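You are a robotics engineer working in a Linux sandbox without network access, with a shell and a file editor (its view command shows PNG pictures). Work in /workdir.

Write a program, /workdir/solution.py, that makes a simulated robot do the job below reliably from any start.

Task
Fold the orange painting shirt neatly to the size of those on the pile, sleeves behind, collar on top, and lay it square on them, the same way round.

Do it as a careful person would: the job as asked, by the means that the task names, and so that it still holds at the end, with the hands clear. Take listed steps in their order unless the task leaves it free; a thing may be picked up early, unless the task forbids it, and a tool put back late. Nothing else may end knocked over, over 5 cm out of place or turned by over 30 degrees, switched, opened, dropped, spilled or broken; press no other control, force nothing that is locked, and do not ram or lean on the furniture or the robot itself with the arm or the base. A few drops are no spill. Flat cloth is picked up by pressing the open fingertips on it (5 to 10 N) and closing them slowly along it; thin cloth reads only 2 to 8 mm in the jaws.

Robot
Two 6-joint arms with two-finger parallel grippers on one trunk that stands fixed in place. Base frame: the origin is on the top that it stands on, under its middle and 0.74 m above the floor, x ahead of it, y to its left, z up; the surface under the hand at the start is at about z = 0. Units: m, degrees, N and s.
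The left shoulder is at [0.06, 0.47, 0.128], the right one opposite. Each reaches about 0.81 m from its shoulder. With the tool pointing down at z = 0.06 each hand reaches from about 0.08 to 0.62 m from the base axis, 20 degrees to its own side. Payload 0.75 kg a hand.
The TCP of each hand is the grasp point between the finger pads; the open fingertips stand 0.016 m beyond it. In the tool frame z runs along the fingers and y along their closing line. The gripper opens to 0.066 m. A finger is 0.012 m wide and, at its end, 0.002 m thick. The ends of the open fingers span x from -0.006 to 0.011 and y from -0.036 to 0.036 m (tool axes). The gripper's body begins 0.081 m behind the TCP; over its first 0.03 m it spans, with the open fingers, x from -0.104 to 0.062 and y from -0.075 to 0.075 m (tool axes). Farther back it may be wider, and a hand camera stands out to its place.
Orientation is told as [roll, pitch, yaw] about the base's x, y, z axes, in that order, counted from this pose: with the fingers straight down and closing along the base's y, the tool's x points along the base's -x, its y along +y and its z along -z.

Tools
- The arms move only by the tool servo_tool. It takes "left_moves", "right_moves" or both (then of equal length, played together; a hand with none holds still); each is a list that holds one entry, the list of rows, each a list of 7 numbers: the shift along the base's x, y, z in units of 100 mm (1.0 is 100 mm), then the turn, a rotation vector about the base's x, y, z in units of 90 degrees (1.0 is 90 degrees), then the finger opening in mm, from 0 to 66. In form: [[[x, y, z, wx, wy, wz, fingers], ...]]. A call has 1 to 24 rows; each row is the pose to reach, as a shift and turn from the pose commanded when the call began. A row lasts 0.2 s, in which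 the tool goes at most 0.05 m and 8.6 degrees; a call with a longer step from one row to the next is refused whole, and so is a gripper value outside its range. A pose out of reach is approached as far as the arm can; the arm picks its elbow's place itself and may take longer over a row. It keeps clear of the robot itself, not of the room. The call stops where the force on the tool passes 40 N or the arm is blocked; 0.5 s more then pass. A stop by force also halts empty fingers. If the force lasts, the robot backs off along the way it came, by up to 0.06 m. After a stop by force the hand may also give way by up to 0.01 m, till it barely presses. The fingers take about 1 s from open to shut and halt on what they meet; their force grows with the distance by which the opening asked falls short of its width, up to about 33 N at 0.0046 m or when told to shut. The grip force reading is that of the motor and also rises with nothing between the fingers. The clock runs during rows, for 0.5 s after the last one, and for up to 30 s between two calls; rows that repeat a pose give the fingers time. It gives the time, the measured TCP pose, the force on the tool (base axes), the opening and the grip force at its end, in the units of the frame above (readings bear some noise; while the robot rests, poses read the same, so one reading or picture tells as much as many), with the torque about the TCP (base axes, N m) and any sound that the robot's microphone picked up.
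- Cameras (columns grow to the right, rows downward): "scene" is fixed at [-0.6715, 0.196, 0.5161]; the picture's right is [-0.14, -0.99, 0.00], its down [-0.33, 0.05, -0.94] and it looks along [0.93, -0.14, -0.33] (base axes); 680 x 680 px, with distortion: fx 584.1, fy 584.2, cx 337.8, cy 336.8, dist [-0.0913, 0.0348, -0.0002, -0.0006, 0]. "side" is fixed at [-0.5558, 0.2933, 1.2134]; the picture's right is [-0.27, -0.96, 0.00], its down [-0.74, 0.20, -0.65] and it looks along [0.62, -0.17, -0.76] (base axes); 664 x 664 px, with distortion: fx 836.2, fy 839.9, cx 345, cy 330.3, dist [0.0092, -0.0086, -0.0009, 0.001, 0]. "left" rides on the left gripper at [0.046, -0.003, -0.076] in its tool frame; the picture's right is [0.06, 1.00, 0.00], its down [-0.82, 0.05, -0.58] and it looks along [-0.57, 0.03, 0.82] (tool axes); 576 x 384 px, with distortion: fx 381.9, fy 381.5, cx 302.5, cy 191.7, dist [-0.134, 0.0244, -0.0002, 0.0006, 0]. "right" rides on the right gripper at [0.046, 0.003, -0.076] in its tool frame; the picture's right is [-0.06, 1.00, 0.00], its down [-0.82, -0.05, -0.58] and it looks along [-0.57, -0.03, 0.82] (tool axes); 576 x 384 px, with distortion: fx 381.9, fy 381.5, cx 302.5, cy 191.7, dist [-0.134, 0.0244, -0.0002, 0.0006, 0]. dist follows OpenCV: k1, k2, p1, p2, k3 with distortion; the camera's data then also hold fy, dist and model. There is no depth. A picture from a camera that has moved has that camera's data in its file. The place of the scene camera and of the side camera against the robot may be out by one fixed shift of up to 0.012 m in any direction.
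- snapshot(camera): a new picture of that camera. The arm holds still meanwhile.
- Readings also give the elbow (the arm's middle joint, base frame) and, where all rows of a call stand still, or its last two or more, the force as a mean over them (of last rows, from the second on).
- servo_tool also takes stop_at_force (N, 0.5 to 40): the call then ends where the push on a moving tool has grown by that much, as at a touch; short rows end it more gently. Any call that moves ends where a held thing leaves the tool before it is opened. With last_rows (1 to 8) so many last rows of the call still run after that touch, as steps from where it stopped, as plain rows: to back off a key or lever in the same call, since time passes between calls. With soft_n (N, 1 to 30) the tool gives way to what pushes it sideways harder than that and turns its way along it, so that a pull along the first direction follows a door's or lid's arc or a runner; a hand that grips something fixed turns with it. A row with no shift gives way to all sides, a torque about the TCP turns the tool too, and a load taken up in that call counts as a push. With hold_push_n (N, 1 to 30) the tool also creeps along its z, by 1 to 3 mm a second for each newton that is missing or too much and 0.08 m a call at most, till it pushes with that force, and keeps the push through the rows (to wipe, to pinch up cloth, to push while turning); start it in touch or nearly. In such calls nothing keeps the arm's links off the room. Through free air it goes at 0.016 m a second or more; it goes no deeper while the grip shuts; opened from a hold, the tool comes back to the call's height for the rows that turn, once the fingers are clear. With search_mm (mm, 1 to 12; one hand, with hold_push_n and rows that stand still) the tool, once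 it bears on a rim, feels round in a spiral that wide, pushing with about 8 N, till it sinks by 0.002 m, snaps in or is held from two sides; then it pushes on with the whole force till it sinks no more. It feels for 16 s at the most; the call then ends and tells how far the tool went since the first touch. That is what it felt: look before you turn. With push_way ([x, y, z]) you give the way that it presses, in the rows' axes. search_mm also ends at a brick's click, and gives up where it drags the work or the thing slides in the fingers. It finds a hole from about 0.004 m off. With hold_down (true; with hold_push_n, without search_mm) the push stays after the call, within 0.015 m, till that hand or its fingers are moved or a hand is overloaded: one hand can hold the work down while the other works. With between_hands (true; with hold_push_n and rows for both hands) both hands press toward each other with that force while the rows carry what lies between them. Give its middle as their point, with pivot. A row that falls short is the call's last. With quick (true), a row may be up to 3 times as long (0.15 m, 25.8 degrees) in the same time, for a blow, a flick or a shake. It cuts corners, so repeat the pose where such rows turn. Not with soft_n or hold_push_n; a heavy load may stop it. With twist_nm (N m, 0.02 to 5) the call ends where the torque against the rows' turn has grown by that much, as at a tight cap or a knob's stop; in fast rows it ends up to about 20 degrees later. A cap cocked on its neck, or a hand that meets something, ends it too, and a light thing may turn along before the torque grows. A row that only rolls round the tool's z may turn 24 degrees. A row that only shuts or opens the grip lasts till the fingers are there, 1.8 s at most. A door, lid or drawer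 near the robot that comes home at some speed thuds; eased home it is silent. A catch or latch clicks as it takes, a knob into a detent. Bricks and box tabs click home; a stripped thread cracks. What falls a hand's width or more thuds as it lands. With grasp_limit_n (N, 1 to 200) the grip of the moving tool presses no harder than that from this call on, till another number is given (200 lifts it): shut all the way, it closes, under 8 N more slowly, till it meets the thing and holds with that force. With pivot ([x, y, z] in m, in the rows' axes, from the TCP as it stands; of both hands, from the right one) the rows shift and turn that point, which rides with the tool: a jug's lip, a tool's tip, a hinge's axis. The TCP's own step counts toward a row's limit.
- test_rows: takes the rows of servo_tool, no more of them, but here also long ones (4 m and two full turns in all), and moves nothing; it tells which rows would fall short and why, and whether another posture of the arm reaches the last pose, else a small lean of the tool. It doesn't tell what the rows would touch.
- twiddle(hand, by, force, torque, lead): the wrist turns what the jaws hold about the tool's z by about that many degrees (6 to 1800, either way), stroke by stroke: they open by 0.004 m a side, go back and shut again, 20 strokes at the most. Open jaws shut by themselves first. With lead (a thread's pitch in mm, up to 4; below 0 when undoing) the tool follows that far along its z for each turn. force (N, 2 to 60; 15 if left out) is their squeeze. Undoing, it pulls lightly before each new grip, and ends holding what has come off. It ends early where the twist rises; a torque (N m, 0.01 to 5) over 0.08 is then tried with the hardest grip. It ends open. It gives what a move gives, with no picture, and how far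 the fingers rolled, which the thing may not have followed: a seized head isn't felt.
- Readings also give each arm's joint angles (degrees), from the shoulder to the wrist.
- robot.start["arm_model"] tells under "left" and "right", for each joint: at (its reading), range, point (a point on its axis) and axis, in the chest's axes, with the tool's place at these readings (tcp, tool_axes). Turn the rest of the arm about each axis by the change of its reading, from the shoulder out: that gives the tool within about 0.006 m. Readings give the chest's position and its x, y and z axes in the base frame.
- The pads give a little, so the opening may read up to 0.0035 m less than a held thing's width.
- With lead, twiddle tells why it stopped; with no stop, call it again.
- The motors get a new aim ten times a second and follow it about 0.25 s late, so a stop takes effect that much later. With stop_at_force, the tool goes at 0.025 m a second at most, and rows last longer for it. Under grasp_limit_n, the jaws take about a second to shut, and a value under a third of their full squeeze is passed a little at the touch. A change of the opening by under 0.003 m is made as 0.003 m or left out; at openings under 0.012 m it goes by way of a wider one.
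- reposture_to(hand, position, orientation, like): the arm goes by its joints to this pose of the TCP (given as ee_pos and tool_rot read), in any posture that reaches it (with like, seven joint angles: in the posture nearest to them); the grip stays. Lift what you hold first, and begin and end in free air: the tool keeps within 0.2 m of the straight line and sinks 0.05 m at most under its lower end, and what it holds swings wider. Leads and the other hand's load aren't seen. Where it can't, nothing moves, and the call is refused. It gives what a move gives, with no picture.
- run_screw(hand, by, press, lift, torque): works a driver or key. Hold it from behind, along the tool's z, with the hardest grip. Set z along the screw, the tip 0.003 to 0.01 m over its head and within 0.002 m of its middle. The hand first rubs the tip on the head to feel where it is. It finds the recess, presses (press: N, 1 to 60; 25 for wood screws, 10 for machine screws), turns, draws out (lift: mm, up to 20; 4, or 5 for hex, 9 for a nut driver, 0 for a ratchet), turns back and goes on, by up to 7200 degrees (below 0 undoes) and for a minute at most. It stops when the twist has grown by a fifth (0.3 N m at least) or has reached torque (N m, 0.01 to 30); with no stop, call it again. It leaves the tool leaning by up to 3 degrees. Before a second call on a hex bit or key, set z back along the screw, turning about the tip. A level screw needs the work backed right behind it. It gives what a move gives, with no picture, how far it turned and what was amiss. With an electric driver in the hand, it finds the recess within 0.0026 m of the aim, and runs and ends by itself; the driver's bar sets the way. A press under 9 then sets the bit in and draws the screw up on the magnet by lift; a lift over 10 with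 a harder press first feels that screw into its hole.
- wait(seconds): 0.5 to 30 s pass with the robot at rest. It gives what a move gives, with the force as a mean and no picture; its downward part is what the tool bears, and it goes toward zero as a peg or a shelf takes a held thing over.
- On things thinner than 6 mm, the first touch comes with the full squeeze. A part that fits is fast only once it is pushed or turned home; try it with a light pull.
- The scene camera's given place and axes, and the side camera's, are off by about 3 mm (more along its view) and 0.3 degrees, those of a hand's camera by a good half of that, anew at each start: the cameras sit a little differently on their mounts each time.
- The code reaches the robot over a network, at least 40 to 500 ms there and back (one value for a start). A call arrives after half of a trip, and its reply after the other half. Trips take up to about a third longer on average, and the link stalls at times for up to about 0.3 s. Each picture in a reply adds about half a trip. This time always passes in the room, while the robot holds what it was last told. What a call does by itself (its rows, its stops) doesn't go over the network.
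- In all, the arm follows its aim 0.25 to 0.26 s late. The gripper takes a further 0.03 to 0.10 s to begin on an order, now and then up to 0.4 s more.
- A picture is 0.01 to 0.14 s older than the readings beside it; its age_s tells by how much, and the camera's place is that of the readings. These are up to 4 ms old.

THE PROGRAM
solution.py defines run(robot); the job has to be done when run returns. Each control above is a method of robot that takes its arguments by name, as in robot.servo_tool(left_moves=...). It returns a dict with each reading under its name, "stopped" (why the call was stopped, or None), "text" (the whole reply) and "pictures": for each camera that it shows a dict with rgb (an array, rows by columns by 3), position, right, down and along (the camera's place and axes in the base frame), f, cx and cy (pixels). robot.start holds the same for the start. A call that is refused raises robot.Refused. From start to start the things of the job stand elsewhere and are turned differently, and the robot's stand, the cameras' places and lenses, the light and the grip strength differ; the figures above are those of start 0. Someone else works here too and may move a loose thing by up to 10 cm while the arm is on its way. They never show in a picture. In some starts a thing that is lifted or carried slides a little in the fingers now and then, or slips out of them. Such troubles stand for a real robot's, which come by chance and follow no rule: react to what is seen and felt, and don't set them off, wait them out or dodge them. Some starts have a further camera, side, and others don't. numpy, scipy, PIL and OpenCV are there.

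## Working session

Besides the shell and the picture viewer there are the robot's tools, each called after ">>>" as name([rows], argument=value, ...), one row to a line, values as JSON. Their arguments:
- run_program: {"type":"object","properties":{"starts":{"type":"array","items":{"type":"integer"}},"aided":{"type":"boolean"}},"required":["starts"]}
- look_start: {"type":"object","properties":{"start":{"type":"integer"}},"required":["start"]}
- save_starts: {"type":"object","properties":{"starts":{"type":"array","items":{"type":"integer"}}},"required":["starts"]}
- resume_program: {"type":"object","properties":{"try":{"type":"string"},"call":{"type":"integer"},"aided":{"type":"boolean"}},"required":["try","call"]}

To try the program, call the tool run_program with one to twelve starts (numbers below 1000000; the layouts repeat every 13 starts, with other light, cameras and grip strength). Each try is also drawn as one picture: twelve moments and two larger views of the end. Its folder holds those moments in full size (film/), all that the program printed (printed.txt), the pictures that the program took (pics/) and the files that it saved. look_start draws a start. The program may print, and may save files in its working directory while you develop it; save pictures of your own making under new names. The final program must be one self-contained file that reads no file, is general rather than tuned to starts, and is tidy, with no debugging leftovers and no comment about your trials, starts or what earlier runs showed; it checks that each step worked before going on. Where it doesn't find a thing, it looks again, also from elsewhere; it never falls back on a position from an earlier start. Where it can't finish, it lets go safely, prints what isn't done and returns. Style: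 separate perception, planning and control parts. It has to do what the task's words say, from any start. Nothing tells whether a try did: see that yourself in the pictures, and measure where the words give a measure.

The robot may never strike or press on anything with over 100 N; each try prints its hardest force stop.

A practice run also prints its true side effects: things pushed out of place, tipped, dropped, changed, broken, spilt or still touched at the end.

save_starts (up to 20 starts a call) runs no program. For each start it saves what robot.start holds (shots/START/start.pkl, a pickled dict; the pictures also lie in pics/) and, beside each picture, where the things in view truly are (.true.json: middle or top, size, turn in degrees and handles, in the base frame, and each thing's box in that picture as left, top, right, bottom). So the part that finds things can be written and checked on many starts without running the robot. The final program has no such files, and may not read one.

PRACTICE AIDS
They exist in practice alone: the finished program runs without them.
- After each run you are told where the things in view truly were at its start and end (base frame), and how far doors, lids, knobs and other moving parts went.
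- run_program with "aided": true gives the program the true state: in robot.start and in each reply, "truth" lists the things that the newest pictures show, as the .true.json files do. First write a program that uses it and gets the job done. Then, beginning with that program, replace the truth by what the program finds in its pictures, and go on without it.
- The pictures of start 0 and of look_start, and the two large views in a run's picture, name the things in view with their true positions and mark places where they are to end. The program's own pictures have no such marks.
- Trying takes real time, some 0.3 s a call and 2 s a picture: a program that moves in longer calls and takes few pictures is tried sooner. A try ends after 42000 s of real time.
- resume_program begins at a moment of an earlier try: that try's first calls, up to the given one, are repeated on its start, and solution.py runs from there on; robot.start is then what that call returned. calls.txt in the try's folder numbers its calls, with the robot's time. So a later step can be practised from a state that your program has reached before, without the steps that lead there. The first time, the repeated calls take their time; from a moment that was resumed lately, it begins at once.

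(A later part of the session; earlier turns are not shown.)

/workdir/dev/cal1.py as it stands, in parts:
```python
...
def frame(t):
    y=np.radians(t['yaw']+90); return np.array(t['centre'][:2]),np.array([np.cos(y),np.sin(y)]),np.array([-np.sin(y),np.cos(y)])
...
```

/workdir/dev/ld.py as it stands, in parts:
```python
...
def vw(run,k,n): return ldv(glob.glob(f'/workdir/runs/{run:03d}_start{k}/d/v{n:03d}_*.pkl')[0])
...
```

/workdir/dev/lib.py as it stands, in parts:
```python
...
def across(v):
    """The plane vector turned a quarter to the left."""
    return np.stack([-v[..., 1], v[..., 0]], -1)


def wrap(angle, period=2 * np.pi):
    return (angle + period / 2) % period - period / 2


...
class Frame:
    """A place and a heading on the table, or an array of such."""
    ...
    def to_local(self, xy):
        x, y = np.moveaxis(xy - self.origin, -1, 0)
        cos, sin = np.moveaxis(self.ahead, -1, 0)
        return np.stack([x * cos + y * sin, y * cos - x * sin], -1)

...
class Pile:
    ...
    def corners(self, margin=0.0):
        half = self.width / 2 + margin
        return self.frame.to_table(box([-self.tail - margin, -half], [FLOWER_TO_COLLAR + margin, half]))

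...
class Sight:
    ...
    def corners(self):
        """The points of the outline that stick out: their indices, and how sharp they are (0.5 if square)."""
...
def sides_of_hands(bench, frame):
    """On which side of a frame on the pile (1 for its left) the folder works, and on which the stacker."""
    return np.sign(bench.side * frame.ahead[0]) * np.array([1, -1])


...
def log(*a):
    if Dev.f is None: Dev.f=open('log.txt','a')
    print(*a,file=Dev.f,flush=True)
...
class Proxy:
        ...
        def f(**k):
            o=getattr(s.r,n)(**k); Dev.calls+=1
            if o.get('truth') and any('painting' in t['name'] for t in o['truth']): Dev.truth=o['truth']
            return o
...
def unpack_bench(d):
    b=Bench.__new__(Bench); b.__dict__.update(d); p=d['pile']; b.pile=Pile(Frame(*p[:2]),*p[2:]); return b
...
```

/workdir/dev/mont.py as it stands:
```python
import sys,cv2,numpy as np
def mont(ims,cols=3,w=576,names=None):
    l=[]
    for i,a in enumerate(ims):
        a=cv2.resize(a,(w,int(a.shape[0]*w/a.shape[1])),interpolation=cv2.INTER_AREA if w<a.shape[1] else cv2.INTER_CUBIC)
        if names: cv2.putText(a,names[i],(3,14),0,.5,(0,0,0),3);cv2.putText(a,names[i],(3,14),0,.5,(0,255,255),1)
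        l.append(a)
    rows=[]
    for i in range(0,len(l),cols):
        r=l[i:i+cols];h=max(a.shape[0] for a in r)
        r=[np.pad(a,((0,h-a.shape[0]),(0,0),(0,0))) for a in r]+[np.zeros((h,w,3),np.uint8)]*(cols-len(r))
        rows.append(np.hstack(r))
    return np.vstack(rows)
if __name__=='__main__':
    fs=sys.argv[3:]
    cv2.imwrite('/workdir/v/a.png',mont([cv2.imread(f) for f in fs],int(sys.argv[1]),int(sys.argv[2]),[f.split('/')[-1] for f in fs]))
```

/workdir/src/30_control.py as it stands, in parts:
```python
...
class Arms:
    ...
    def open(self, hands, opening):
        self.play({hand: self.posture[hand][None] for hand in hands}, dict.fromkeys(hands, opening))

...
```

View /workdir/v/a.png

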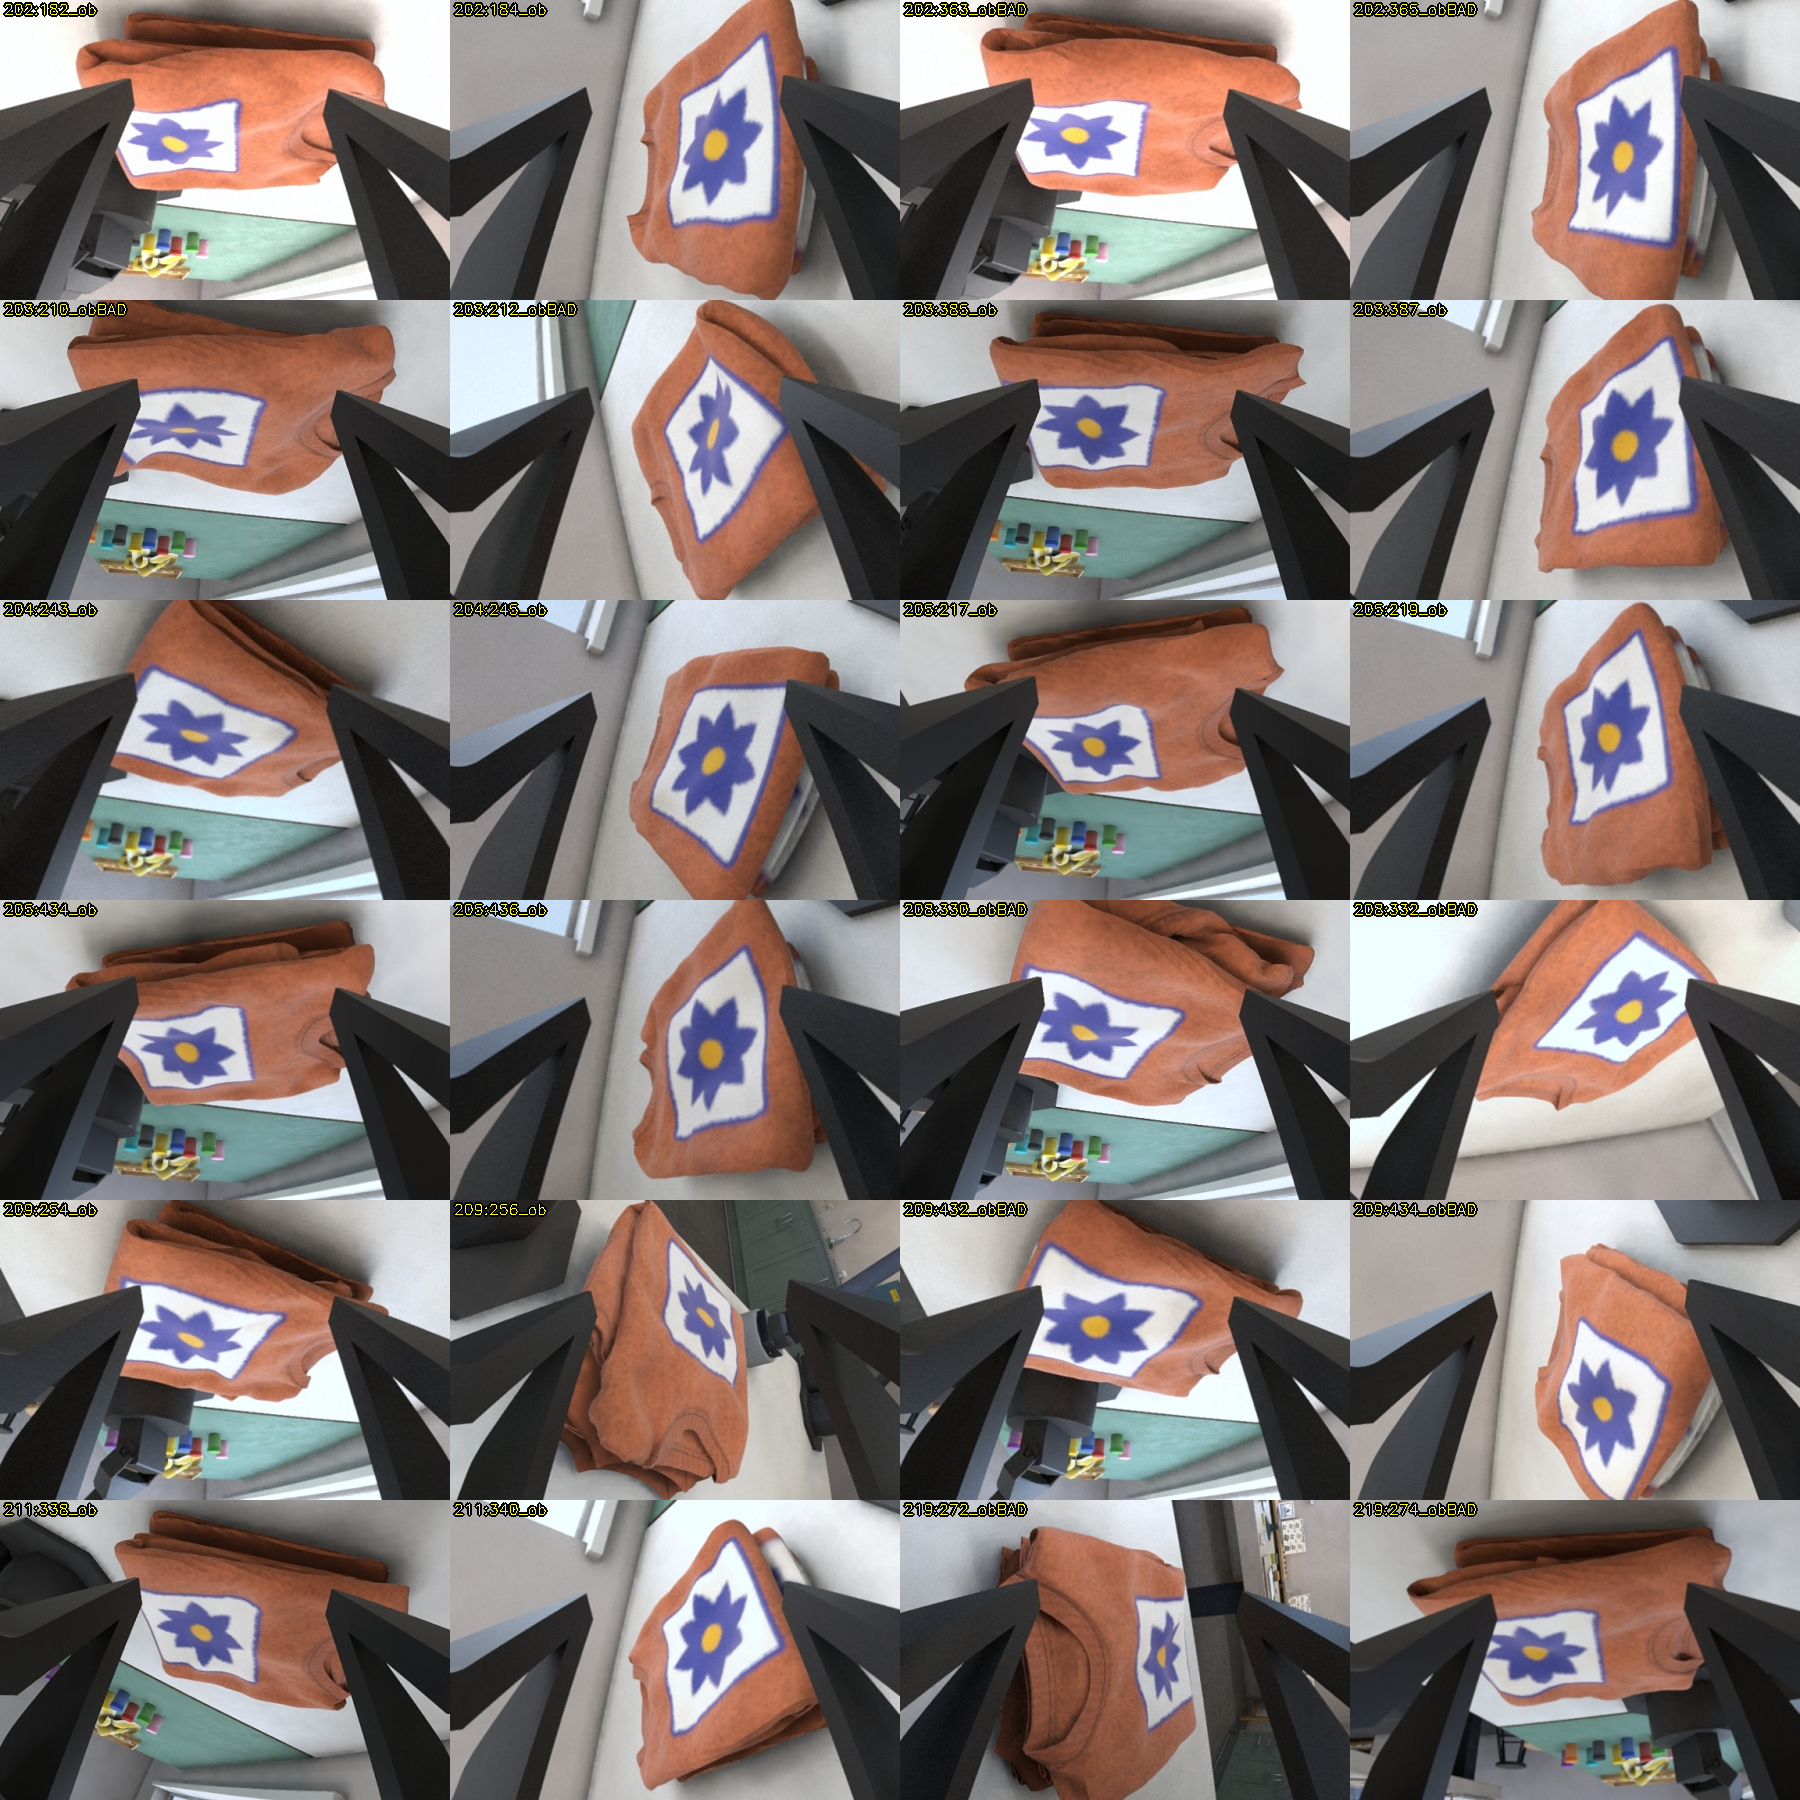

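```bash
cd /workdir; grep -h '^STACKED' runs/028_start203/log.txt | cut -c1-1500; cat dev/ld.py; sed -n 1,200p dev/hooks.py
```

```text
STACKED 25 {'name': 'orange painting shirt', 'centre': [0.269, -0.274, 0.052], 'corners': [[0.158, -0.198, 0.047], [0.191, -0.379, 0.06], [0.393, -0.336, 0.045], [0.359, -0.153, 0.045]], 'top_z': 0.077, 'own_corners': [[0.334, -0.233, 0.05], [0.35, -0.296, 0.05], [0.277, -0.243, 0.047], [0.321, -0.311, 0.055]], 'lies_open': 0.29, 'neck': [0.382, -0.234, 0.043]}
import sys,glob,pickle,os
sys.path.insert(0,'/workdir/dev')
from lib import *
from mont import mont
def ldv(f):
    d=pickle.load(open(f,'rb')); v=View.__new__(View); v.__dict__.update(d); v.rgb=cv2.imdecode(d['rgb'],1); return v
def vw(run,k,n): return ldv(glob.glob(f'/workdir/runs/{run:03d}_start{k}/d/v{n:03d}_*.pkl')[0])
def patch(v,c,ang,w,h,z=.004,s=.001):
    """picture up = heading ang"""
    i,j=np.indices((int(h/s),int(w/s))); u=heading(ang)
    P=np.asarray(c)[:2]+((h/2-i*s)[...,None])*u+((w/2-j*s)[...,None])*across(u)
    return v.sample(at_height(P,z))[...,::-1].copy()
def grid(a,step=50):
    a=a.copy(); a[::step,::3]=(0,255,255); a[::3,::step]=(0,255,255); return a
def sight_of(run,k,n):
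    nos,h,b=pickle.load(open(f'/workdir/runs/{run:03d}_start{k}/d/look{n:03d}.pkl','rb'))
    s=Sight(unpack_bench(b),h)
    for i in nos: s.add(vw(run,k,i))
    return s
def looks(run):
    import re
    return sorted((int(re.search(r'start(\d+)',f).group(1)),int(re.search(r'look(\d+)',f).group(1))) for f in glob.glob(f'/workdir/runs/{run:03d}_start*/d/look*.pkl'))
def cached(run):
    """(k,n,sight,truth) for all looks"""
    import zlib
    out=[]; os.makedirs('/tmp/c',exist_ok=True)
    for k,n in looks(run):
        f=f'/tmp/c/{run}_{k}_{n}.z'
        if not os.path.exists(f):
            s=sight_of(run,k,n); t=next((t for t in s.views[-1].truth or [] if 'painting' in t['name']),None)
            open(f,'wb').write(zlib.compress(pickle.dumps((s.rgb,s.quality.astype(np.float16),s.height,pack_bench(s.bench),t)),1))
        rgb,q,h,b,t=pickle.loads(zlib.decompress(open(f,'rb').read()))
        s=Sight(unpack_bench(b),h); s.rgb=rgb; s.quality=q.astype(float); s.trace_cloth()
        yield k,n,s,t

# ---------------- dev hooks
import pickle, time, os, re, traceback
np.set_printoptions(precision=4, suppress=True, linewidth=220)
class Dev:
    calls=0; truth=None; state={}; f=None; t0=time.time()
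def log(*a):
    if Dev.f is None: Dev.f=open('log.txt','a')
    print(*a,file=Dev.f,flush=True)
def shirt_truth():
    return next((t for t in Dev.truth or [] if 'painting' in t['name']),None)
def start_no(): return int(re.search(r'start(\d+)',os.getcwd()).group(1))
class Proxy:
    def __init__(s,r): s.r=r; s.start=r.start; s.Refused=r.Refused; Dev.truth=r.start.get('truth')
    def __getattr__(s,n):
        def f(**k):
            o=getattr(s.r,n)(**k); Dev.calls+=1
            if o.get('truth') and any('painting' in t['name'] for t in o['truth']): Dev.truth=o['truth']
            return o
        return f
def save_state(arms):
    d={k:v for k,v in arms.__dict__.items() if k not in('robot','room')}; d['room']={**arms.room.__dict__,'pile':None}
    pickle.dump((d,Dev.state),open(f'd/st{Dev.calls:03d}.pkl','wb'))
def load_arms(robot,path):
    d,Dev.state=pickle.load(open(path,'rb')); a=Arms.__new__(Arms); a.__dict__.update(d); a.room=Room(); a.room.__dict__.update(d['room']); a.robot=robot
    casts=d.get('balance',{}); a.balance={h:WhiteBalance() for h in HANDS}
    for h,c in casts.items(): a.balance[h].casts=c
    Dev.calls=int(re.search(r'st(\d+)\.pkl',path).group(1)); return a
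_send,_view=Arms.send,Arms.view
def send(self,tracks,openings,quick):
    try: _send(self,tracks,openings,quick)
    finally:
        o=self.reply
        x=[l for l in o['text'].split('\n') if not l.startswith(('left_','right_','clock','chest','left joints','right joints'))]
        for h in tracks:
            log(f"#{Dev.calls} t={o['clock']:.1f} r={time.time()-Dev.t0:.0f} {h[0]} n={len(tracks[h])}{'q' if quick else ''} tip",self.tip(h).round(3),'err',((self.tip(h,True)-self.tip(h))*1e3).round(1),'q',np.degrees(self.posture[h]).round().astype(int),'F',o[h+'_wrist_force'],'w',round(o[h+'_grip_width']*1e3,1),o[h+'_finger_force'],o['stopped'] or '',x or '')
        save_state(self)
def view(self,camera):
    v=_view(self,camera); d=dict(v.__dict__); d['rgb']=cv2.imencode('.png',v.rgb)[1]; d['truth']=Dev.truth
    pickle.dump(d,open(f'd/v{Dev.calls:03d}_{camera}.pkl','wb')); t=shirt_truth(); v.no=Dev.calls
    log(f'#{Dev.calls} view {camera}',*([t['own_corners'],t['neck'],t['lies_open'],t['top_z'],'C',t['corners']] if t else []))
    if hasattr(self,'mount'): save_state(self)
    return v
Arms.send,Arms.view=send,view
def show(rgb,name,marks=(),polys=()):
    a=cv2.resize(rgb,None,fx=2,fy=2,interpolation=cv2.INTER_LINEAR)
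    for p in polys: cv2.polylines(a,[np.int32(to_cells(p)[:,::-1]*2+1)],True,(0,255,0),1)
    for m in marks: cv2.circle(a,tuple(np.int32(to_cells(m)[::-1]*2+1).tolist()),4,(0,255,255),-1)
    cv2.imwrite(f'm{Dev.calls:03d}_{name}.jpg',a[::-1,::-1,::-1])
def lie_polys(lie):
    m=lie.depth(MAP_XY)>0
    P=lie.place(around(PATTERN,.004))
    for f in lie.folds: P=np.where(f.beyond(P)[:,None]>0,f.mirror(P),P)
    return [P]
def draw(rgb,marks=(),polys=(),cloth=None,half=.33,z=2):
    a=cv2.resize(rgb,None,fx=z,fy=z,interpolation=cv2.INTER_LINEAR)
    for p in polys: cv2.polylines(a,[np.int32(to_cells(p)[:,::-1]*z+z/2)],True,(0,255,0),1)
    for m in marks: cv2.circle(a,tuple(np.int32(to_cells(m)[::-1]*z+z/2).tolist()),4,(0,255,255),-1)
    if cloth is not None:
        P=MAP_XY[cloth]; c=np.int32(to_cells((P.min(0)+P.max(0))/2)*z); n=int(half/CELL*z)
        a=np.pad(a,((n,n),(n,n),(0,0)))[c[0]:c[0]+2*n,c[1]:c[1]+2*n]
    return np.ascontiguousarray(a[::-1,::-1,::-1])
os.makedirs('d',exist_ok=True) if 'runs' in os.getcwd() else None

def VAR(name,options,salt=0):
    """balanced choice by start number"""
    import zlib
    k=STARTS.index(start_no()) if start_no() in STARTS else start_no()%12
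    p=np.random.default_rng(zlib.crc32(name.encode())+salt).permutation(12); v=options[p[k]%len(options)]; log('VAR',name,v); return v
STARTS=[]; LIMIT=5400
class TimeUp(Exception): pass
def note(sight,name,lie=None,marks=(),polys=()):
    cv2.imwrite(f'm{Dev.calls:03d}_{name}.jpg',draw(sight.rgb,marks,(lie_polys(lie) if lie else [])+list(polys),sight.cloth))
    if lie: log('LIE',name,'misfit',round(lie.misfit(sight)*1e3,1),'lack',round(lie.lack(sight).max()*1e3),lie.frame.origin,round(np.degrees(lie.frame.angle)),'strain',lie.strain.round(3),'folds',len(lie.folds),'print',sight.petals.sum())
_look,_act,_settle,_lg=Job.survey,Job.act,Job.settle_in,Job.let_go
def look(self,*a,**k):
    s=_look(self,*a,**k); Dev.state.update(bench=self.bench,expected=self.expected,moves=self.moves); save_state(self.arms)
    pickle.dump(([v.no for v in s.views],s.height,pack_bench(self.bench)),open(f'd/look{Dev.calls:03d}.pkl','wb')); return s
def pack_bench(b): p=b.pile; return {**b.__dict__,'pile':(p.frame.origin,p.frame.angle,p.height,p.tail,p.width)}
def unpack_bench(d):
    b=Bench.__new__(Bench); b.__dict__.update(d); p=d['pile']; b.pile=Pile(Frame(*p[:2]),*p[2:]); return b
def save_state(arms):
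    d={k:v for k,v in arms.__dict__.items() if k not in('robot','room')}; d['room']={**arms.room.__dict__,'pile':None}
    st=dict(Dev.state); d['balance']={h:b.casts for h,b in arms.balance.items()}
    if 'bench' in st: st['bench']=pack_bench(st['bench'])
    pickle.dump((d,st),open(f'd/st{Dev.calls:03d}.pkl','wb'))
def pitches(m):
    out=f'cost {m.cost:.2f}'
    for i,(h,t) in enumerate(m.tracks.items()):
        A=tool_pose(h,t)[1]; out+=f' | {h[0]}'
        for r in (m.pinch,m.release-3,m.release):
            f=Frame([0,0],m.rows[r,i,3]); z=A[r,:,2]; l=f.to_local(z[:2]); s=np.sign(f.to_local(m.rows[r,1-i,:2]-m.rows[r,i,:2])[1])
            out+=f' (p{np.degrees(np.arcsin(l[0])):.0f} t{s*np.degrees(np.arctan2(l[1],-z[2])):.0f} w{np.degrees(wrap(bearing(A[r,:2,1])-np.pi/2-f.angle,np.pi)):.0f})'
    return out+' rel '+str(np.degrees(turn_between(m.axes_at(m.pinch),m.axes_at(m.release-1))*[1,-1,1]).round().astype(int).tolist()).replace(' ','')
_mi=Move.__init__
def mi(self,*a,**k):
    self.name=[f.name for f in traceback.extract_stack() if f.name.startswith('plan_')][0][5:]; self.waypoints=a[2]
    try: _mi(self,*a,**k)
    except Trouble as e: log('noplan',self.name,e); raise
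Move.__init__=mi
def co(self,move):
    if move is None: return _act(self,move)
    if time.time()-Dev.t0>LIMIT: raise TimeUp()
    log('MOVE',move.name,round(move.cost,2),len(move.rows),'from',move.waypoints[0][:,:3].round(3).tolist(),'to',move.waypoints[-1][:,:3].round(3).tolist())
    Dev.now=move
    if move.name=='carrying': log('PITCH',pitches(move))
    r=_act(self,move); log('held',r); Dev.now=None
    if r: Dev.last=move
    return r
Job.act=co
_fh=find_hem
def find_hem(views,pile,expected):
    r=_fh(views,pile,expected); t=shirt_truth()
    log('HEM',*((expected.to_local(r.origin).round(4),np.degrees(r.angle-expected.angle).round(1)) if r else [None]),'true',t and expected.to_local(np.array(t['own_corners'])[:2,:2]).ravel())
    if 'runs' in os.getcwd():
        xy=expected.to_table(lattice([-.12,-.2],[.2,.2],.001)); ims=[]
        for v in views:
            a=v.sample(at_height(xy,.008))[...,::-1].copy()
            for f,c in ((expected,(255,255,0)),(r,(0,255,0))):
                if f: cv2.polylines(a,[np.int32((expected.to_local(f.to_table([[.1,-.085],[0,-.085],[0,.085],[.1,.085]]))+[.12,.2])[:,::-1]*1000)],False,c,1)
            ims.append(a[::-1,::-1])
        cv2.imwrite(f'm{Dev.calls:03d}_hem.jpg',np.vstack(ims))
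        pickle.dump(([v.no for v in views],expected.origin,expected.angle,(pile.frame.origin,pile.frame.angle,pile.height,pile.tail,pile.width)),open(f'd/hem{Dev.calls:03d}.pkl','wb'))
    return r
def settle(self):
    _settle(self); b=self.bench; p=b.pile
    log('BENCH',b.back,b.front,b.walls,b.folder,p.corners().mean(0),np.degrees(p.frame.angle),p.height,p.tail,p.width,{h:np.degrees(e[:6]).round(1) for h,e in self.arms.errors.items()})
def lg(self): log('LETGO',traceback.format_exc().split('\n')[-2]); _lg(self)
Job.survey,Job.settle_in,Job.let_go=look,settle,lg
_pc=posture_costs
def posture_costs(hand,stroke,room,other):
    c,q=_pc(hand,stroke,room,other); bad=np.nonzero(~np.isfinite(c).any((1,2)))[0]
    if len(bad): log('blocked',hand,type(other).__name__,bad,stroke.points[bad[0]].round(3))
    return c,q

_ch=Unfolding.choose
def ch(self,sight,bite,lie,skip):
    F=find_flanks(sight); t=shirt_truth()
    def err(f):
        if not t: return -1
        C=np.array(t['own_corners'])[:,:2]; return round(1e3*min(max(norm(f.hem-C[i]),norm(f.cuff-C[j])) for i,j in((0,3),(1,2))))
    log('STATE',self.stage,'misfit',round(lie.misfit(sight)*1e3,1),'lack',round(lie.lack(sight).max()*1e3),'share',round(sight.share(),2),'print',sight.petals.sum(),'flanks',[(round(f.doubt*1e3),err(f)) for f in F[:3]])
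    marks=[];name='none'
    try:
        r=_ch(self,sight,bite,lie,skip)
        if r[1]: marks=r[1].waypoints[0][:,:2]; name=r[1].name[:4]
        return r
    finally:
        if 'runs' in os.getcwd(): note(sight,name+(f'{F[0].doubt*1e3:.0f}' if F else ''),None,marks,lie_polys(lie) if lie.misfit(sight)<.02 else [])
Unfolding.choose=ch
_pi=Arms.pinch
def pi(self,move,*a):
    try: return _pi(self,move,*a)
    finally:
        o=self.reply
        for h in move.hands: log(f"#{Dev.calls} t={o['clock']:.1f} PINCH {h[0]}",self.tip(h,True).round(4),'aim',self.tip(h).round(4),'F',o[h+'_wrist_force'],'w',round(o[h+'_grip_width']*1e3,1),o[h+'_finger_force'],o['stopped'] or '')
Arms.pinch=pi
def resumed(robot,run,n):
    job=Job.__new__(Job); job.arms=load_arms(Proxy(robot),f'/workdir/runs/{run:03d}_start{start_no()}/d/st{n:03d}.pkl')
    job.bench=unpack_bench(Dev.state['bench']); Dev.state['bench']=job.bench; job.arms.room.pile=job.bench.pile; job.expected=Dev.state['expected']; job.misses=0; job.moves=Dev.state.get('moves',0); job.stacked=False
    job.cameras={h:job.arms.view(h) for h in HANDS}; job.lookouts={h:Lookouts(v,Room()) for h,v in job.cameras.items()}
    return job
def closeup(v,c,ang,h,name):
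    cv2.imwrite(f'm{Dev.calls:03d}_{name}.jpg',v.sample(at_height(Frame(c,ang).to_table(lattice([-.17,-.17],[.17,.17],.0006)),h))[::-1,::-1,::-1])
def oblique(job,c,h,name):
    arms=job.arms
    for hand in HANDS:
        P=at_height(c,h); places=P+.27*unit(at_height(heading(np.arange(24)*np.pi/12),.6))
        q,pl,_=camera_postures(job.cameras[hand],places,unit(P-places),arms.room)
        pair={hand:q,OTHER[hand]:PARKED}; ok=(gap_between_arms(pair['left'],pair['right'])>.05)&((arm_balls(hand,q)[...,2]-BALL_RADII).min(-1)>.095)
        if not ok.any(): continue
        q=q[ok]; arms.take_up({hand:q[np.argmin(np.abs(q[:,5])+np.abs(q[:,3]))]}); cv2.imwrite(f'm{Dev.calls+1:03d}_{name}.jpg',arms.view(hand).rgb[...,::-1])

_isf=is_flat
def is_flat(sight,lie,ease=0):
    r=_isf(sight,lie,ease)
    if (r or lie.folds) and 'runs' in os.getcwd():
        note(sight,('side' if lie.folds else 'flat')+('' if r else 'BAD'),lie); log('halfwidths',[(-f.beyond(lie.place([[0,0],[.42,0]]))-FOLD_LOSS).round(3) for f in lie.folds])
    return r
def od(o): return f'{o.frame.origin.round(3)} {np.degrees(wrap(o.frame.angle)):.1f} L {o.length:.3f} W {o.width:.3f} bulge {o.bulge:.3f} tips {o.tips.ravel()} widths {np.diff(o.limits([.02,o.length/2,o.length-.05],1),axis=0)[0]}'
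_pt,_ph,_il,_oh,_st=plan_towing,plan_half_fold,Packet.is_sound,overhang,Job.stack
def plan_towing(b,r,s,*a): log('STRIP',od(s)); return _pt(b,r,s,*a)
def plan_half_fold(b,r,s,*a):
    log('TOWED',od(s))
    if 'runs' in os.getcwd(): note(s.sight,'towed',polys=[s.frame.to_table(s.corners())])
    return _ph(b,r,s,*a)
def il(s,pile,ease):
    r=_il(s,pile,ease); Dev.packet=s; t=shirt_truth()
    log('PACKET',r,s.is_square(pile,ease),od(s),'flower',s.frame.to_local(s.chest.origin),'ang',np.degrees(wrap(s.chest.angle-s.frame.angle)).round(1),f'skew {s.skew:.3f} stray {s.stray:.3f} gap {pile.distance(s.frame.to_table(s.tips)).min():.3f}',t and s.frame.to_local(np.array(t['own_corners'])[:2,:2]).ravel())
    if 'runs' in os.getcwd(): closeup(s.sight.views[0],s.frame.to_table([.115,0]),s.frame.angle,.018,('packet' if r else 'BAD')+f'{s.length*1e3:.0f}s{s.skew*1e3:.0f}')
    return r
Packet.is_sound=il
def overhang(v,pile):
    r=_oh(v,pile); c=find_chest(v,pile.height+PACKET_HEIGHT,pile.frame.origin); f=Dev.packet.frame; T=place_on_pile(pile,Dev.packet)
    log('TOP overhang',round(r,3),'shift',T.to_local(f.to_table([.11,0]))-[.11,0],'turn',np.degrees(wrap(f.angle-T.angle)).round(1),'gaps',np.abs(pile.frame.to_local(f.to_table(Dev.packet.corners()))-pile.frame.to_local(pile.corners())).max().round(3))
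    closeup(v,pile.corners().mean(0),pile.frame.angle,pile.height+.02,'piled'); return r
_run=run
def run(robot):
    try: _run(Proxy(robot))
    except TimeUp: print('dev time limit')
```

```bash
cd /workdir; ls runs/028_start203 runs/028_start203/d | head -80
```

```text
runs/028_start203:
calls.txt
d
film
film.png
log.txt
m044_draw.jpg
m055_draw52.jpg
m066_stre58.jpg
m079_spre25.jpg
m093_flat.jpg
m093_spre16.jpg
m107_spre18.jpg
m121_flat.jpg
m131_side.jpg
m141_side.jpg
m151_towed.jpg
m159_hem.jpg
m166_packet222s-10.jpg
m174_hem.jpg
m181_packet231s9.jpg
m190_iron0.jpg
m198_iron60s12.jpg
m206_iron140s12.jpg
m208_piled.jpg
m210_obBAD.jpg
m212_obBAD.jpg
m228_draw70.jpg
m239_draw48.jpg
m250_stre51.jpg
m260_stre50.jpg
m273_draw16.jpg
m286_stre61.jpg
m299_spre16.jpg
m313_flat.jpg
m323_side.jpg
m331_side.jpg
m341_towed.jpg
m349_hem.jpg
m356_packet228s9.jpg
m365_iron0.jpg
m373_iron60s28.jpg
m381_iron140s28.jpg
m383_piled.jpg
m385_ob.jpg
m387_ob.jpg
pics
printed.txt
solution.py

runs/028_start203/d:
hem159.pkl
hem174.pkl
hem349.pkl
look044.pkl
look055.pkl
look066.pkl
look079.pkl
look093.pkl
look107.pkl
look121.pkl
look131.pkl
look141.pkl
look151.pkl
look164.pkl
look179.pkl
look216.pkl
look228.pkl
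look239.pkl
look250.pkl
look260.pkl
look273.pkl
look286.pkl
look299.pkl
look313.pkl
look323.pkl
look331.pkl
look341.pkl
look354.pkl
st003.pkl
```

```bash
cd /workdir/dev; cat > t47.py <<'E'
from ld import *
import re
run=int(sys.argv[1])
for d in sorted(glob.glob(f'/workdir/runs/{run:03d}_start*')):
    k=int(d.split('start')[1]); L=open(d+'/log.txt').read().split('\n')
    for l in L:
        m=re.match(r'IRON (\S+) .*#(\d+) ',l)
        if not m or m.group(1).startswith('60'): continue
        n=int(m.group(2)); v=vw(run,k,n); T=v.truth
        t=next(x for x in T if 'painting' in x['name']); Ps=[x for x in T if 'folded' in x['name']]
        if not Ps: print(k,n,'nopile'); continue
        P=max(Ps,key=lambda x:x['centre'][2])
        st=pickle.load(open(sorted(f for f in glob.glob(d+'/d/st*.pkl') if int(f[-7:-4])<=n)[-1],'rb'))[1]; b=unpack_bench(st['bench']); p=b.pile
        a=p.frame.angle+wrap(np.radians(P['yaw'])-p.frame.angle,np.pi/2); F=Frame(np.array(P['centre'][:2]),a)
        C=F.to_local(np.array(t['corners'])[:,:2]); C=C[np.argsort(C[:,0])]; C=np.vstack([C[:2][np.argsort(C[:2,1])],C[2:][np.argsort(C[2:,1])]])
        print(k,k%13,m.group(1).ljust(7),'est',(F.to_local(p.corners().mean(0))*1e3).round(),round(np.degrees(p.frame.angle-a),1),'C',(C*1e3).round().astype(int).tolist(),'neck',(F.to_local(np.array(t['neck'][:2]))*1e3).round(),'cen',(F.to_local(np.array(t['centre'][:2]))*1e3).round(), round(np.degrees(a)))
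print(Ps)
E
./py t47.py 28
```

```text
202 7 0       est [ 1. -3.] 0.1 C [[-111, -108], [-114, 86], [105, -74], [82, 91]] neck [100.  23.] cen [-22.  -2.] 10
202 7 140s28  est [ 1. -3.] 0.1 C [[-115, -101], [-111, 99], [99, -77], [83, 102]] neck [102.  26.] cen [-23.   3.] 10
202 7 0       est [ 1. -2.] 0.3 C [[-113, -97], [-106, 101], [93, -77], [98, 95]] neck [103.  20.] cen [-17.   3.] 10
202 7 140s12  est [ 2. -4.] 1.3 C [[-115, -94], [-108, 107], [96, -78], [99, 97]] neck [106.  21.] cen [-17.   5.] 9
203 8 0       est [8. 4.] 2.0 C [[-108, -59], [-99, 123], [89, -88], [94, 111]] neck [105.  28.] cen [-24.  26.] 10
203 8 140s12  est [8. 4.] 2.0 C [[-102, -62], [-99, 123], [93, -84], [93, 115]] neck [105.  31.] cen [-26.  31.] 10
203 8 0       est [8. 3.] 2.2 C [[-101, -83], [-105, 100], [101, -70], [90, 110]] neck [104.  26.] cen [-12.   7.] 10
203 8 140s28  est [8. 3.] 2.2 C [[-108, -83], [-109, 101], [98, -75], [97, 111]] neck [105.  27.] cen [-13.   7.] 10
204 9 0       est [-4. -1.] 0.2 C [[-108, -86], [-102, 104], [104, -74], [92, 101]] neck [109.  15.] cen [-8.  7.] -18
204 9 140s28  est [-4. -1.] 0.2 C [[-109, -85], [-105, 105], [114, -65], [96, 106]] neck [108.  20.] cen [-10.   8.] -18
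205 10 0       est [ 1. -1.] 0.9 C [[-103, -90], [-106, 96], [95, -92], [93, 97]] neck [99.  5.] cen [-13.   3.] 28
205 10 140s12  est [ 1. -3.] 1.9 C [[-102, -93], [-108, 101], [96, -93], [103, 99]] neck [105.   6.] cen [-11.   7.] 27
205 10 0       est [ 0. -3.] 0.9 C [[-109, -98], [-102, 97], [86, -80], [94, 101]] neck [83. 23.] cen [-15.   0.] 25
205 10 140s28  est [ 0. -3.] 0.9 C [[-113, -92], [-106, 102], [91, -78], [102, 99]] neck [92. 25.] cen [-14.   5.] 25
208 0 0       est [-1.  3.] 0.5 C [[-104, -106], [-113, 103], [100, -86], [95, 99]] neck [110.  18.] cen [-16.   2.] -14
208 0 140s28  est [-1.  3.] 0.5 C [[-110, -103], [-116, 106], [104, -84], [88, 100]] neck [105.  20.] cen [-18.   3.] -14
209 1 0       est [-6.  1.] 0.8 C [[-112, -92], [-111, 99], [102, -72], [88, 96]] neck [91. 14.] cen [-16.   1.] -10
209 1 140s12  est [-6.  1.] 0.8 C [[-114, -91], [-115, 99], [105, -68], [86, 105]] neck [96. 18.] cen [-17.   3.] -10
209 1 0       est [-6.  2.] 0.9 C [[-120, -79], [-92, 107], [96, -67], [89, 98]] neck [85. 22.] cen [-14.   8.] -10
209 1 140s28  est [-4. -4.] 1.9 C [[-119, -72], [-90, 110], [97, -64], [85, 111]] neck [98. 27.] cen [-13.  14.] -11
211 3 0       est [ 2. -2.] 0.2 C [[-85, -92], [-101, 85], [114, -80], [106, 94]] neck [114.   7.] cen [-0.  1.] 27
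211 3 140s28  est [ 2. -2.] 1.2 C [[-82, -93], [-102, 89], [118, -73], [110, 99]] neck [116.  15.] cen [0. 5.] 26
219 11 0       est [ 1. -5.] -0.4 C [[-98, -87], [-107, 99], [101, -96], [98, 87]] neck [108. -17.] cen [-7.  1.] 168
219 11 140s28  est [ 1. -5.] -0.4 C [[-98, -87], [-114, 98], [109, -79], [97, 102]] neck [109.  -2.] cen [-8.  7.] 168
[{'name': 'folded orange shirt', 'centre': [0.153, 0.206, 0.031], 'size': [0.189, 0.229, 0.021], 'yaw': 78.0, 'tilt': 0, 'foot_top_z': [0.021, 0.042]}]
```

```bash
cd /workdir/dev; cat > t48.py <<'E'
from ld import *
import re
out=[]
for run in map(int,sys.argv[1:]):
  for d in sorted(glob.glob(f'/workdir/runs/{run:03d}_start*')):
    k=int(d.split('start')[1]); L=open(d+'/log.txt').read().split('\n'); last=None; pk=None; first=False
    for l in L:
        m=re.match(r'#(\d+) view',l)
        if m: last=int(m.group(1))
        m=re.match(r'PACKET (\w+) (\w+) \[\s*(\S+)\s+(\S+)\s*\] (\S+) L (\S+) W (\S+) .*tips \[(.*?)\].*flower \[(.*?)\] ang (\S+) skew (\S+)',l)
        if m:
            F=Frame(np.array([float(m.group(3)),float(m.group(4))]),np.radians(float(m.group(5)))); v=vw(run,k,last); t=next(x for x in v.truth if 'painting' in x['name'])
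            tips=np.array(m.group(8).split(),float); C=F.to_local(np.array(t['corners'])[:,:2]); C=C[np.argsort(C[:,0])]
            pk=dict(L=float(m.group(6)),lane=tips[[1,3]].mean(),neck=F.to_local(np.array(t['neck'][:2])),rear=C[:2,1].mean(),front=C[2:,1].mean(),fl=float(m.group(9).split()[1]),ang=float(m.group(10)))
        if l.startswith('MOVE carrying'): first=True
        if first and (l.startswith('IRON 0') or l.startswith('TOP') ):
            first=False; v=vw(run,k,last); T=v.truth
            t=next(x for x in T if 'painting' in x['name']); Ps=[x for x in T if 'folded' in x['name']]
            if not Ps: continue
            P=max(Ps,key=lambda x:x['centre'][2])
            st=pickle.load(open(sorted(f for f in glob.glob(d+'/d/st*.pkl') if int(f[-7:-4])<=last)[-1],'rb'))[1]; b=unpack_bench(st['bench']); p=b.pile
            a=p.frame.angle+wrap(np.radians(P['yaw'])-p.frame.angle,np.pi/2); F=Frame(np.array(P['centre'][:2]),a); s=np.sign(np.cos(a))
            C=F.to_local(np.array(t['corners'])[:,:2]); C=C[np.argsort(C[:,0])]; N=F.to_local(np.array(t['neck'][:2]))
            sg=sides_of_hands(b,F)[0]
            row=[sg*x*1e3 for x in (pk['rear'],pk['front'],pk['neck'][1],pk['lane'],pk['fl'],C[:2,1].mean(),C[2:,1].mean(),N[1])]+[sg*pk['ang'],C[:2,0].mean()*1e3,C[2:,0].mean()*1e3,N[0]*1e3,pk['L']*1e3]
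            out.append([run,sg]+row); print(run,k,k%13,int(sg),np.round(row).astype(int))
out=np.array(out)
print('rear front neck lane flower | rear front neck | ang | xrear xfront xneck L   (y toward folder side)')
for r in set(out[:,0]): print(r,np.median(out[out[:,0]==r,2:],0).round(1),out[out[:,0]==r,2:].std(0).round(1))
E
./py t48.py 26 27 28
```

```text
26 102 11 1 [  -2   -3   -2   -8    4    3   -2   -9    1 -116   89   94  238]
26 102 11 1 [   4    6   -3    5    6   10   13    6   -1 -101   95   98  241]
26 105 1 1 [  8  17  12   5  -3  -4   4   4   4 -99  91  85 232]
26 106 2 1 [   5  -10  -18  -16    0    0    7   -7   -3 -102   98  103  231]
26 106 2 1 [  -3   -3   -2   -9    6    4    2    7    0 -103   84  100  236]
26 91 0 1 [ -4 -12   3   4 -10   1   6  20   2 -99 105 111 222]
26 91 0 1 [   0   -4   -3    0   -8   -7   14   14    2 -103   92  108  229]
26 92 1 1 [   6   10   14    9    2   11   11   12    2 -111   94   77  243]
26 93 2 1 [  -5  -13   -7   -1    0    5    3    9    0 -105   90   89  243]
26 93 2 1 [  -5   -6  -10  -13   -1    3    1    1   -1 -105   97  101  235]
26 94 3 1 [ -8  -1   2  11  -1 -14 -11  -4   1 -98  94 111 219]
26 94 3 1 [  -9    8    8   13    2   -5    3    6    4 -100  110  113  233]
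26 95 4 1 [  -5    8   13   -5  -11  -16   12   27    4 -107   94   89  216]
26 97 6 1 [  -1   -3  -11  -10    2   -9   14    7   -2 -109   89   91  238]
27 100 9 1 [ -4   8  10  15 -11  -7   9  32   6 -96  97  99 226]
27 100 9 1 [   1   14    8   11   -4    2   16   16    3 -105   99  107  230]
27 101 10 1 [   5   -1    1    2    5    3   -2    1    2 -108   99  105  229]
27 101 10 1 [   1    0   -4   -2    2   -4   -3   -5    0 -100  101  107  220]
27 107 3 1 [  -6    4    3   13   -2   36   -2    3    1 -115  112  118  229]
27 107 3 1 [-11  -8   0  10   1 -12  -2  10   2 -90 105 110 212]
27 108 4 1 [  -3    2    8    9    0  -35   23   27    2 -125   98  102  231]
27 108 4 1 [  -4   -1  -11  -11   -6   -2    7   -3    4 -100   99  115  228]
27 200 5 1 [  -2    4    0    1   12  -27    1    0    3 -106   85   99  219]
27 201 6 1 [   3    8  -10  -12    0   -6    0   -4   -3 -103  106  111  231]
27 206 11 1 [   2  -15  -18  -13    6   38  -15  -15   -2 -125  102  119  227]
27 206 11 1 [  -2  -13   -9   -6    4   -7   -6    0   -2 -108  100  104  230]
27 210 2 1 [  -1   -9   -5   -1    6   -3   -6   -1    3 -108   94  100  232]
27 98 7 1 [   0    4    3    5    0   -3   -2   -3    4 -106   98  106  231]
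27 99 8 1 [ -5  -2  19   1   0  -7  12  39   4 -98 105 112 226]
27 99 8 1 [ -2  -7   2   8  -2  -7  12  21   1 -98 107 112 228]
28 202 7 1 [ -10    0   13    5   -8  -11    8   23    6 -112   93  100  231]
28 202 7 1 [  -2    0    9    7    4    2    9   20    5 -109   96  103  227]
28 203 8 1 [   0    2    9   14    3   32   12   28    3 -104   91  105  231]
28 203 8 1 [   2    9   13   13    8    9   20   26    0 -103   96  104  228]
28 204 9 1 [   0    6    7    7   -7    9   13   15    1 -105   98  109  231]
28 205 10 1 [  -6  -12   -1    6  -12    3    2    5    4 -105   94   99  226]
28 205 10 1 [   2    9   13    2   11    0   10   23    3 -106   90   83  230]
28 208 0 1 [  -2    2   11    3  -13   -2    6   18    4 -109   97  110  231]
28 209 1 1 [  12   20   16    9    7    4   12   14    4 -111   95   91  226]
28 209 1 1 [  13    5    8    0    1   14   15   22   -3 -106   93   85  228]
28 211 3 1 [ -5   6   8  -4  -1  -4   7   7   5 -93 110 114 224]
28 219 11 1 [   2   -6  -18  -12    0    6   -4  -17   -2 -102  100  108  229]
rear front neck lane flower | rear front neck | ang | xrear xfront xneck L   (y toward folder side)
26.0 [  -2.8   -2.6   -1.8   -0.5   -0.1    0.3    5.1    6.5    1.1 -102.8   93.9   99.   234. ] [ 5.1  8.6  9.2  8.9  5.3  8.   6.8  9.4  2.3  4.9  6.5 10.5  8.2]
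27.0 [  -1.6   -0.4    0.7    1.5    0.4   -4.8   -0.8    0.5    2.2 -105.2   99.5  107.   228.5] [ 3.9  7.7  8.9  8.7  5.3 17.8  9.3 14.8  2.4  9.4  5.9  6.4  5.2]
28.0 [  -0.2    3.6    8.9    5.5    0.5    3.4    9.7   19.3    3.2 -105.2   95.2  103.6  228.5] [ 6.3  7.6  8.5  6.9  7.6 10.2  6.  11.9  2.7  4.8  5.   9.4  2.3]
```

```bash
cd /workdir/dev; cat > t49.py <<'E'
from ld import *
import re
out=[]
for run in map(int,sys.argv[1:]):
  for d in sorted(glob.glob(f'/workdir/runs/{run:03d}_start*')):
    k=int(d.split('start')[1]); L=open(d+'/log.txt').read().split('\n'); last=None; seen=set(); tr=None; rec={}
    for l in L:
        m=re.match(r'#(\d+) view \w+ (\[\[.*?\]\]) (\[.*?\])',l)
        if m: tr=(np.array(eval(m.group(2))),np.array(eval(m.group(3))))
        m=re.match(r'(STRIP|TOWED|PACKET \w+ \w+) \[\s*(\S+)\s+(\S+)\s*\] (\S+) L (\S+) W (\S+) .*tips \[(.*?)\]',l)
        if m:
            tag=m.group(1)[:5]
            if tag=='STRIP': rec={}
            if tag in rec: continue
            F=Frame(np.array([float(m.group(2)),float(m.group(3))]),np.radians(float(m.group(4)))); away=np.sign(across(F.ahead)[0])
            tips=np.array(m.group(7).split(),float)
            rec[tag]=[away*tips[[1,3]].mean()*1e3,away*F.to_local(tr[1][:2])[1]*1e3,float(m.group(6))*1e3]
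            if tag=='PACKE' and len(rec)==3: out.append([run,k%13 in(2,5,6,11,12)]+sum(rec.values(),[])+[away*float(re.search(r'ang (\S+)',l).group(1)),away*1e3*float(re.search(r'flower \[(.*?)\]',l).group(1).split()[1])])
out=np.array(out,float)
print('strip lane neck W | towed lane neck W | packet lane neck W | ang flower  (+ = away from robot)')
for r in sorted(set(out[:,0])):
  for s in (0,1):
    o=out[(out[:,0]==r)&(out[:,1]==s),2:]; print(r,s,len(o),np.median(o,0).round(1),o.std(0).round(1))
E
./py t49.py 26 27 28; grep -h halfwidths ../runs/028_start20[2-5]/log.txt | head -20
```

```text
strip lane neck W | towed lane neck W | packet lane neck W | ang flower  (+ = away from robot)
26.0 0 9 [  7.    6.2 181.    7.    4.7 181.   13.   13.2 189.    3.6  -2.3] [4.9 7.7 4.4 3.6 8.1 3.4 7.5 8.9 7.6 2.2 3.8]
26.0 1 13 [  6.    2.9 179.    4.    5.  179.    9.    6.  189.    0.2  -2.8] [ 5.1  5.1  5.9  5.6  5.4  6.1 11.3  9.8  7.2  3.   4.2]
27.0 0 15 [  4.    3.7 187.    3.   -0.1 187.    5.    1.9 197.    2.   -2.3] [ 5.3  5.7  5.8  3.2  4.   4.6  8.9 10.2  8.2  3.2  5.4]
27.0 1 8 [  1.    1.6 183.5  -0.5   2.4 182.5   5.    0.3 187.   -0.1  -6.4] [6.2 6.2 5.7 5.3 7.  5.4 7.8 9.  6.8 2.4 4.9]
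28.0 0 15 [  4.    8.2 183.    5.    6.9 183.    5.   10.6 192.    4.5  -2.4] [3.1 6.3 3.5 3.  5.9 3.7 8.3 7.2 8.  2.9 6.5]
28.0 1 6 [  4.5   7.1 182.5   3.5   7.3 182.   -1.5   0.5 191.5  -1.6  -5.2] [5.2 3.6 3.6 4.1 3.2 2.6 4.7 3.8 6.1 1.3 5.6]
halfwidths []
halfwidths []
halfwidths [array([0.087, 0.091])]
halfwidths [array([0.092, 0.094]), array([0.091, 0.096])]
halfwidths []
halfwidths [array([0.087, 0.09 ])]
halfwidths [array([0.092, 0.092]), array([0.093, 0.094])]
halfwidths []
halfwidths []
halfwidths []
halfwidths [array([0.09 , 0.086])]
halfwidths [array([0.093, 0.086]), array([0.092, 0.096])]
halfwidths []
halfwidths [array([0.084, 0.089])]
halfwidths [array([0.086, 0.088]), array([0.09 , 0.093])]
halfwidths []
halfwidths [array([0.093, 0.09 ])]
halfwidths [array([0.098, 0.087]), array([0.089, 0.086])]
halfwidths []
halfwidths [array([0.081, 0.09 ])]
```

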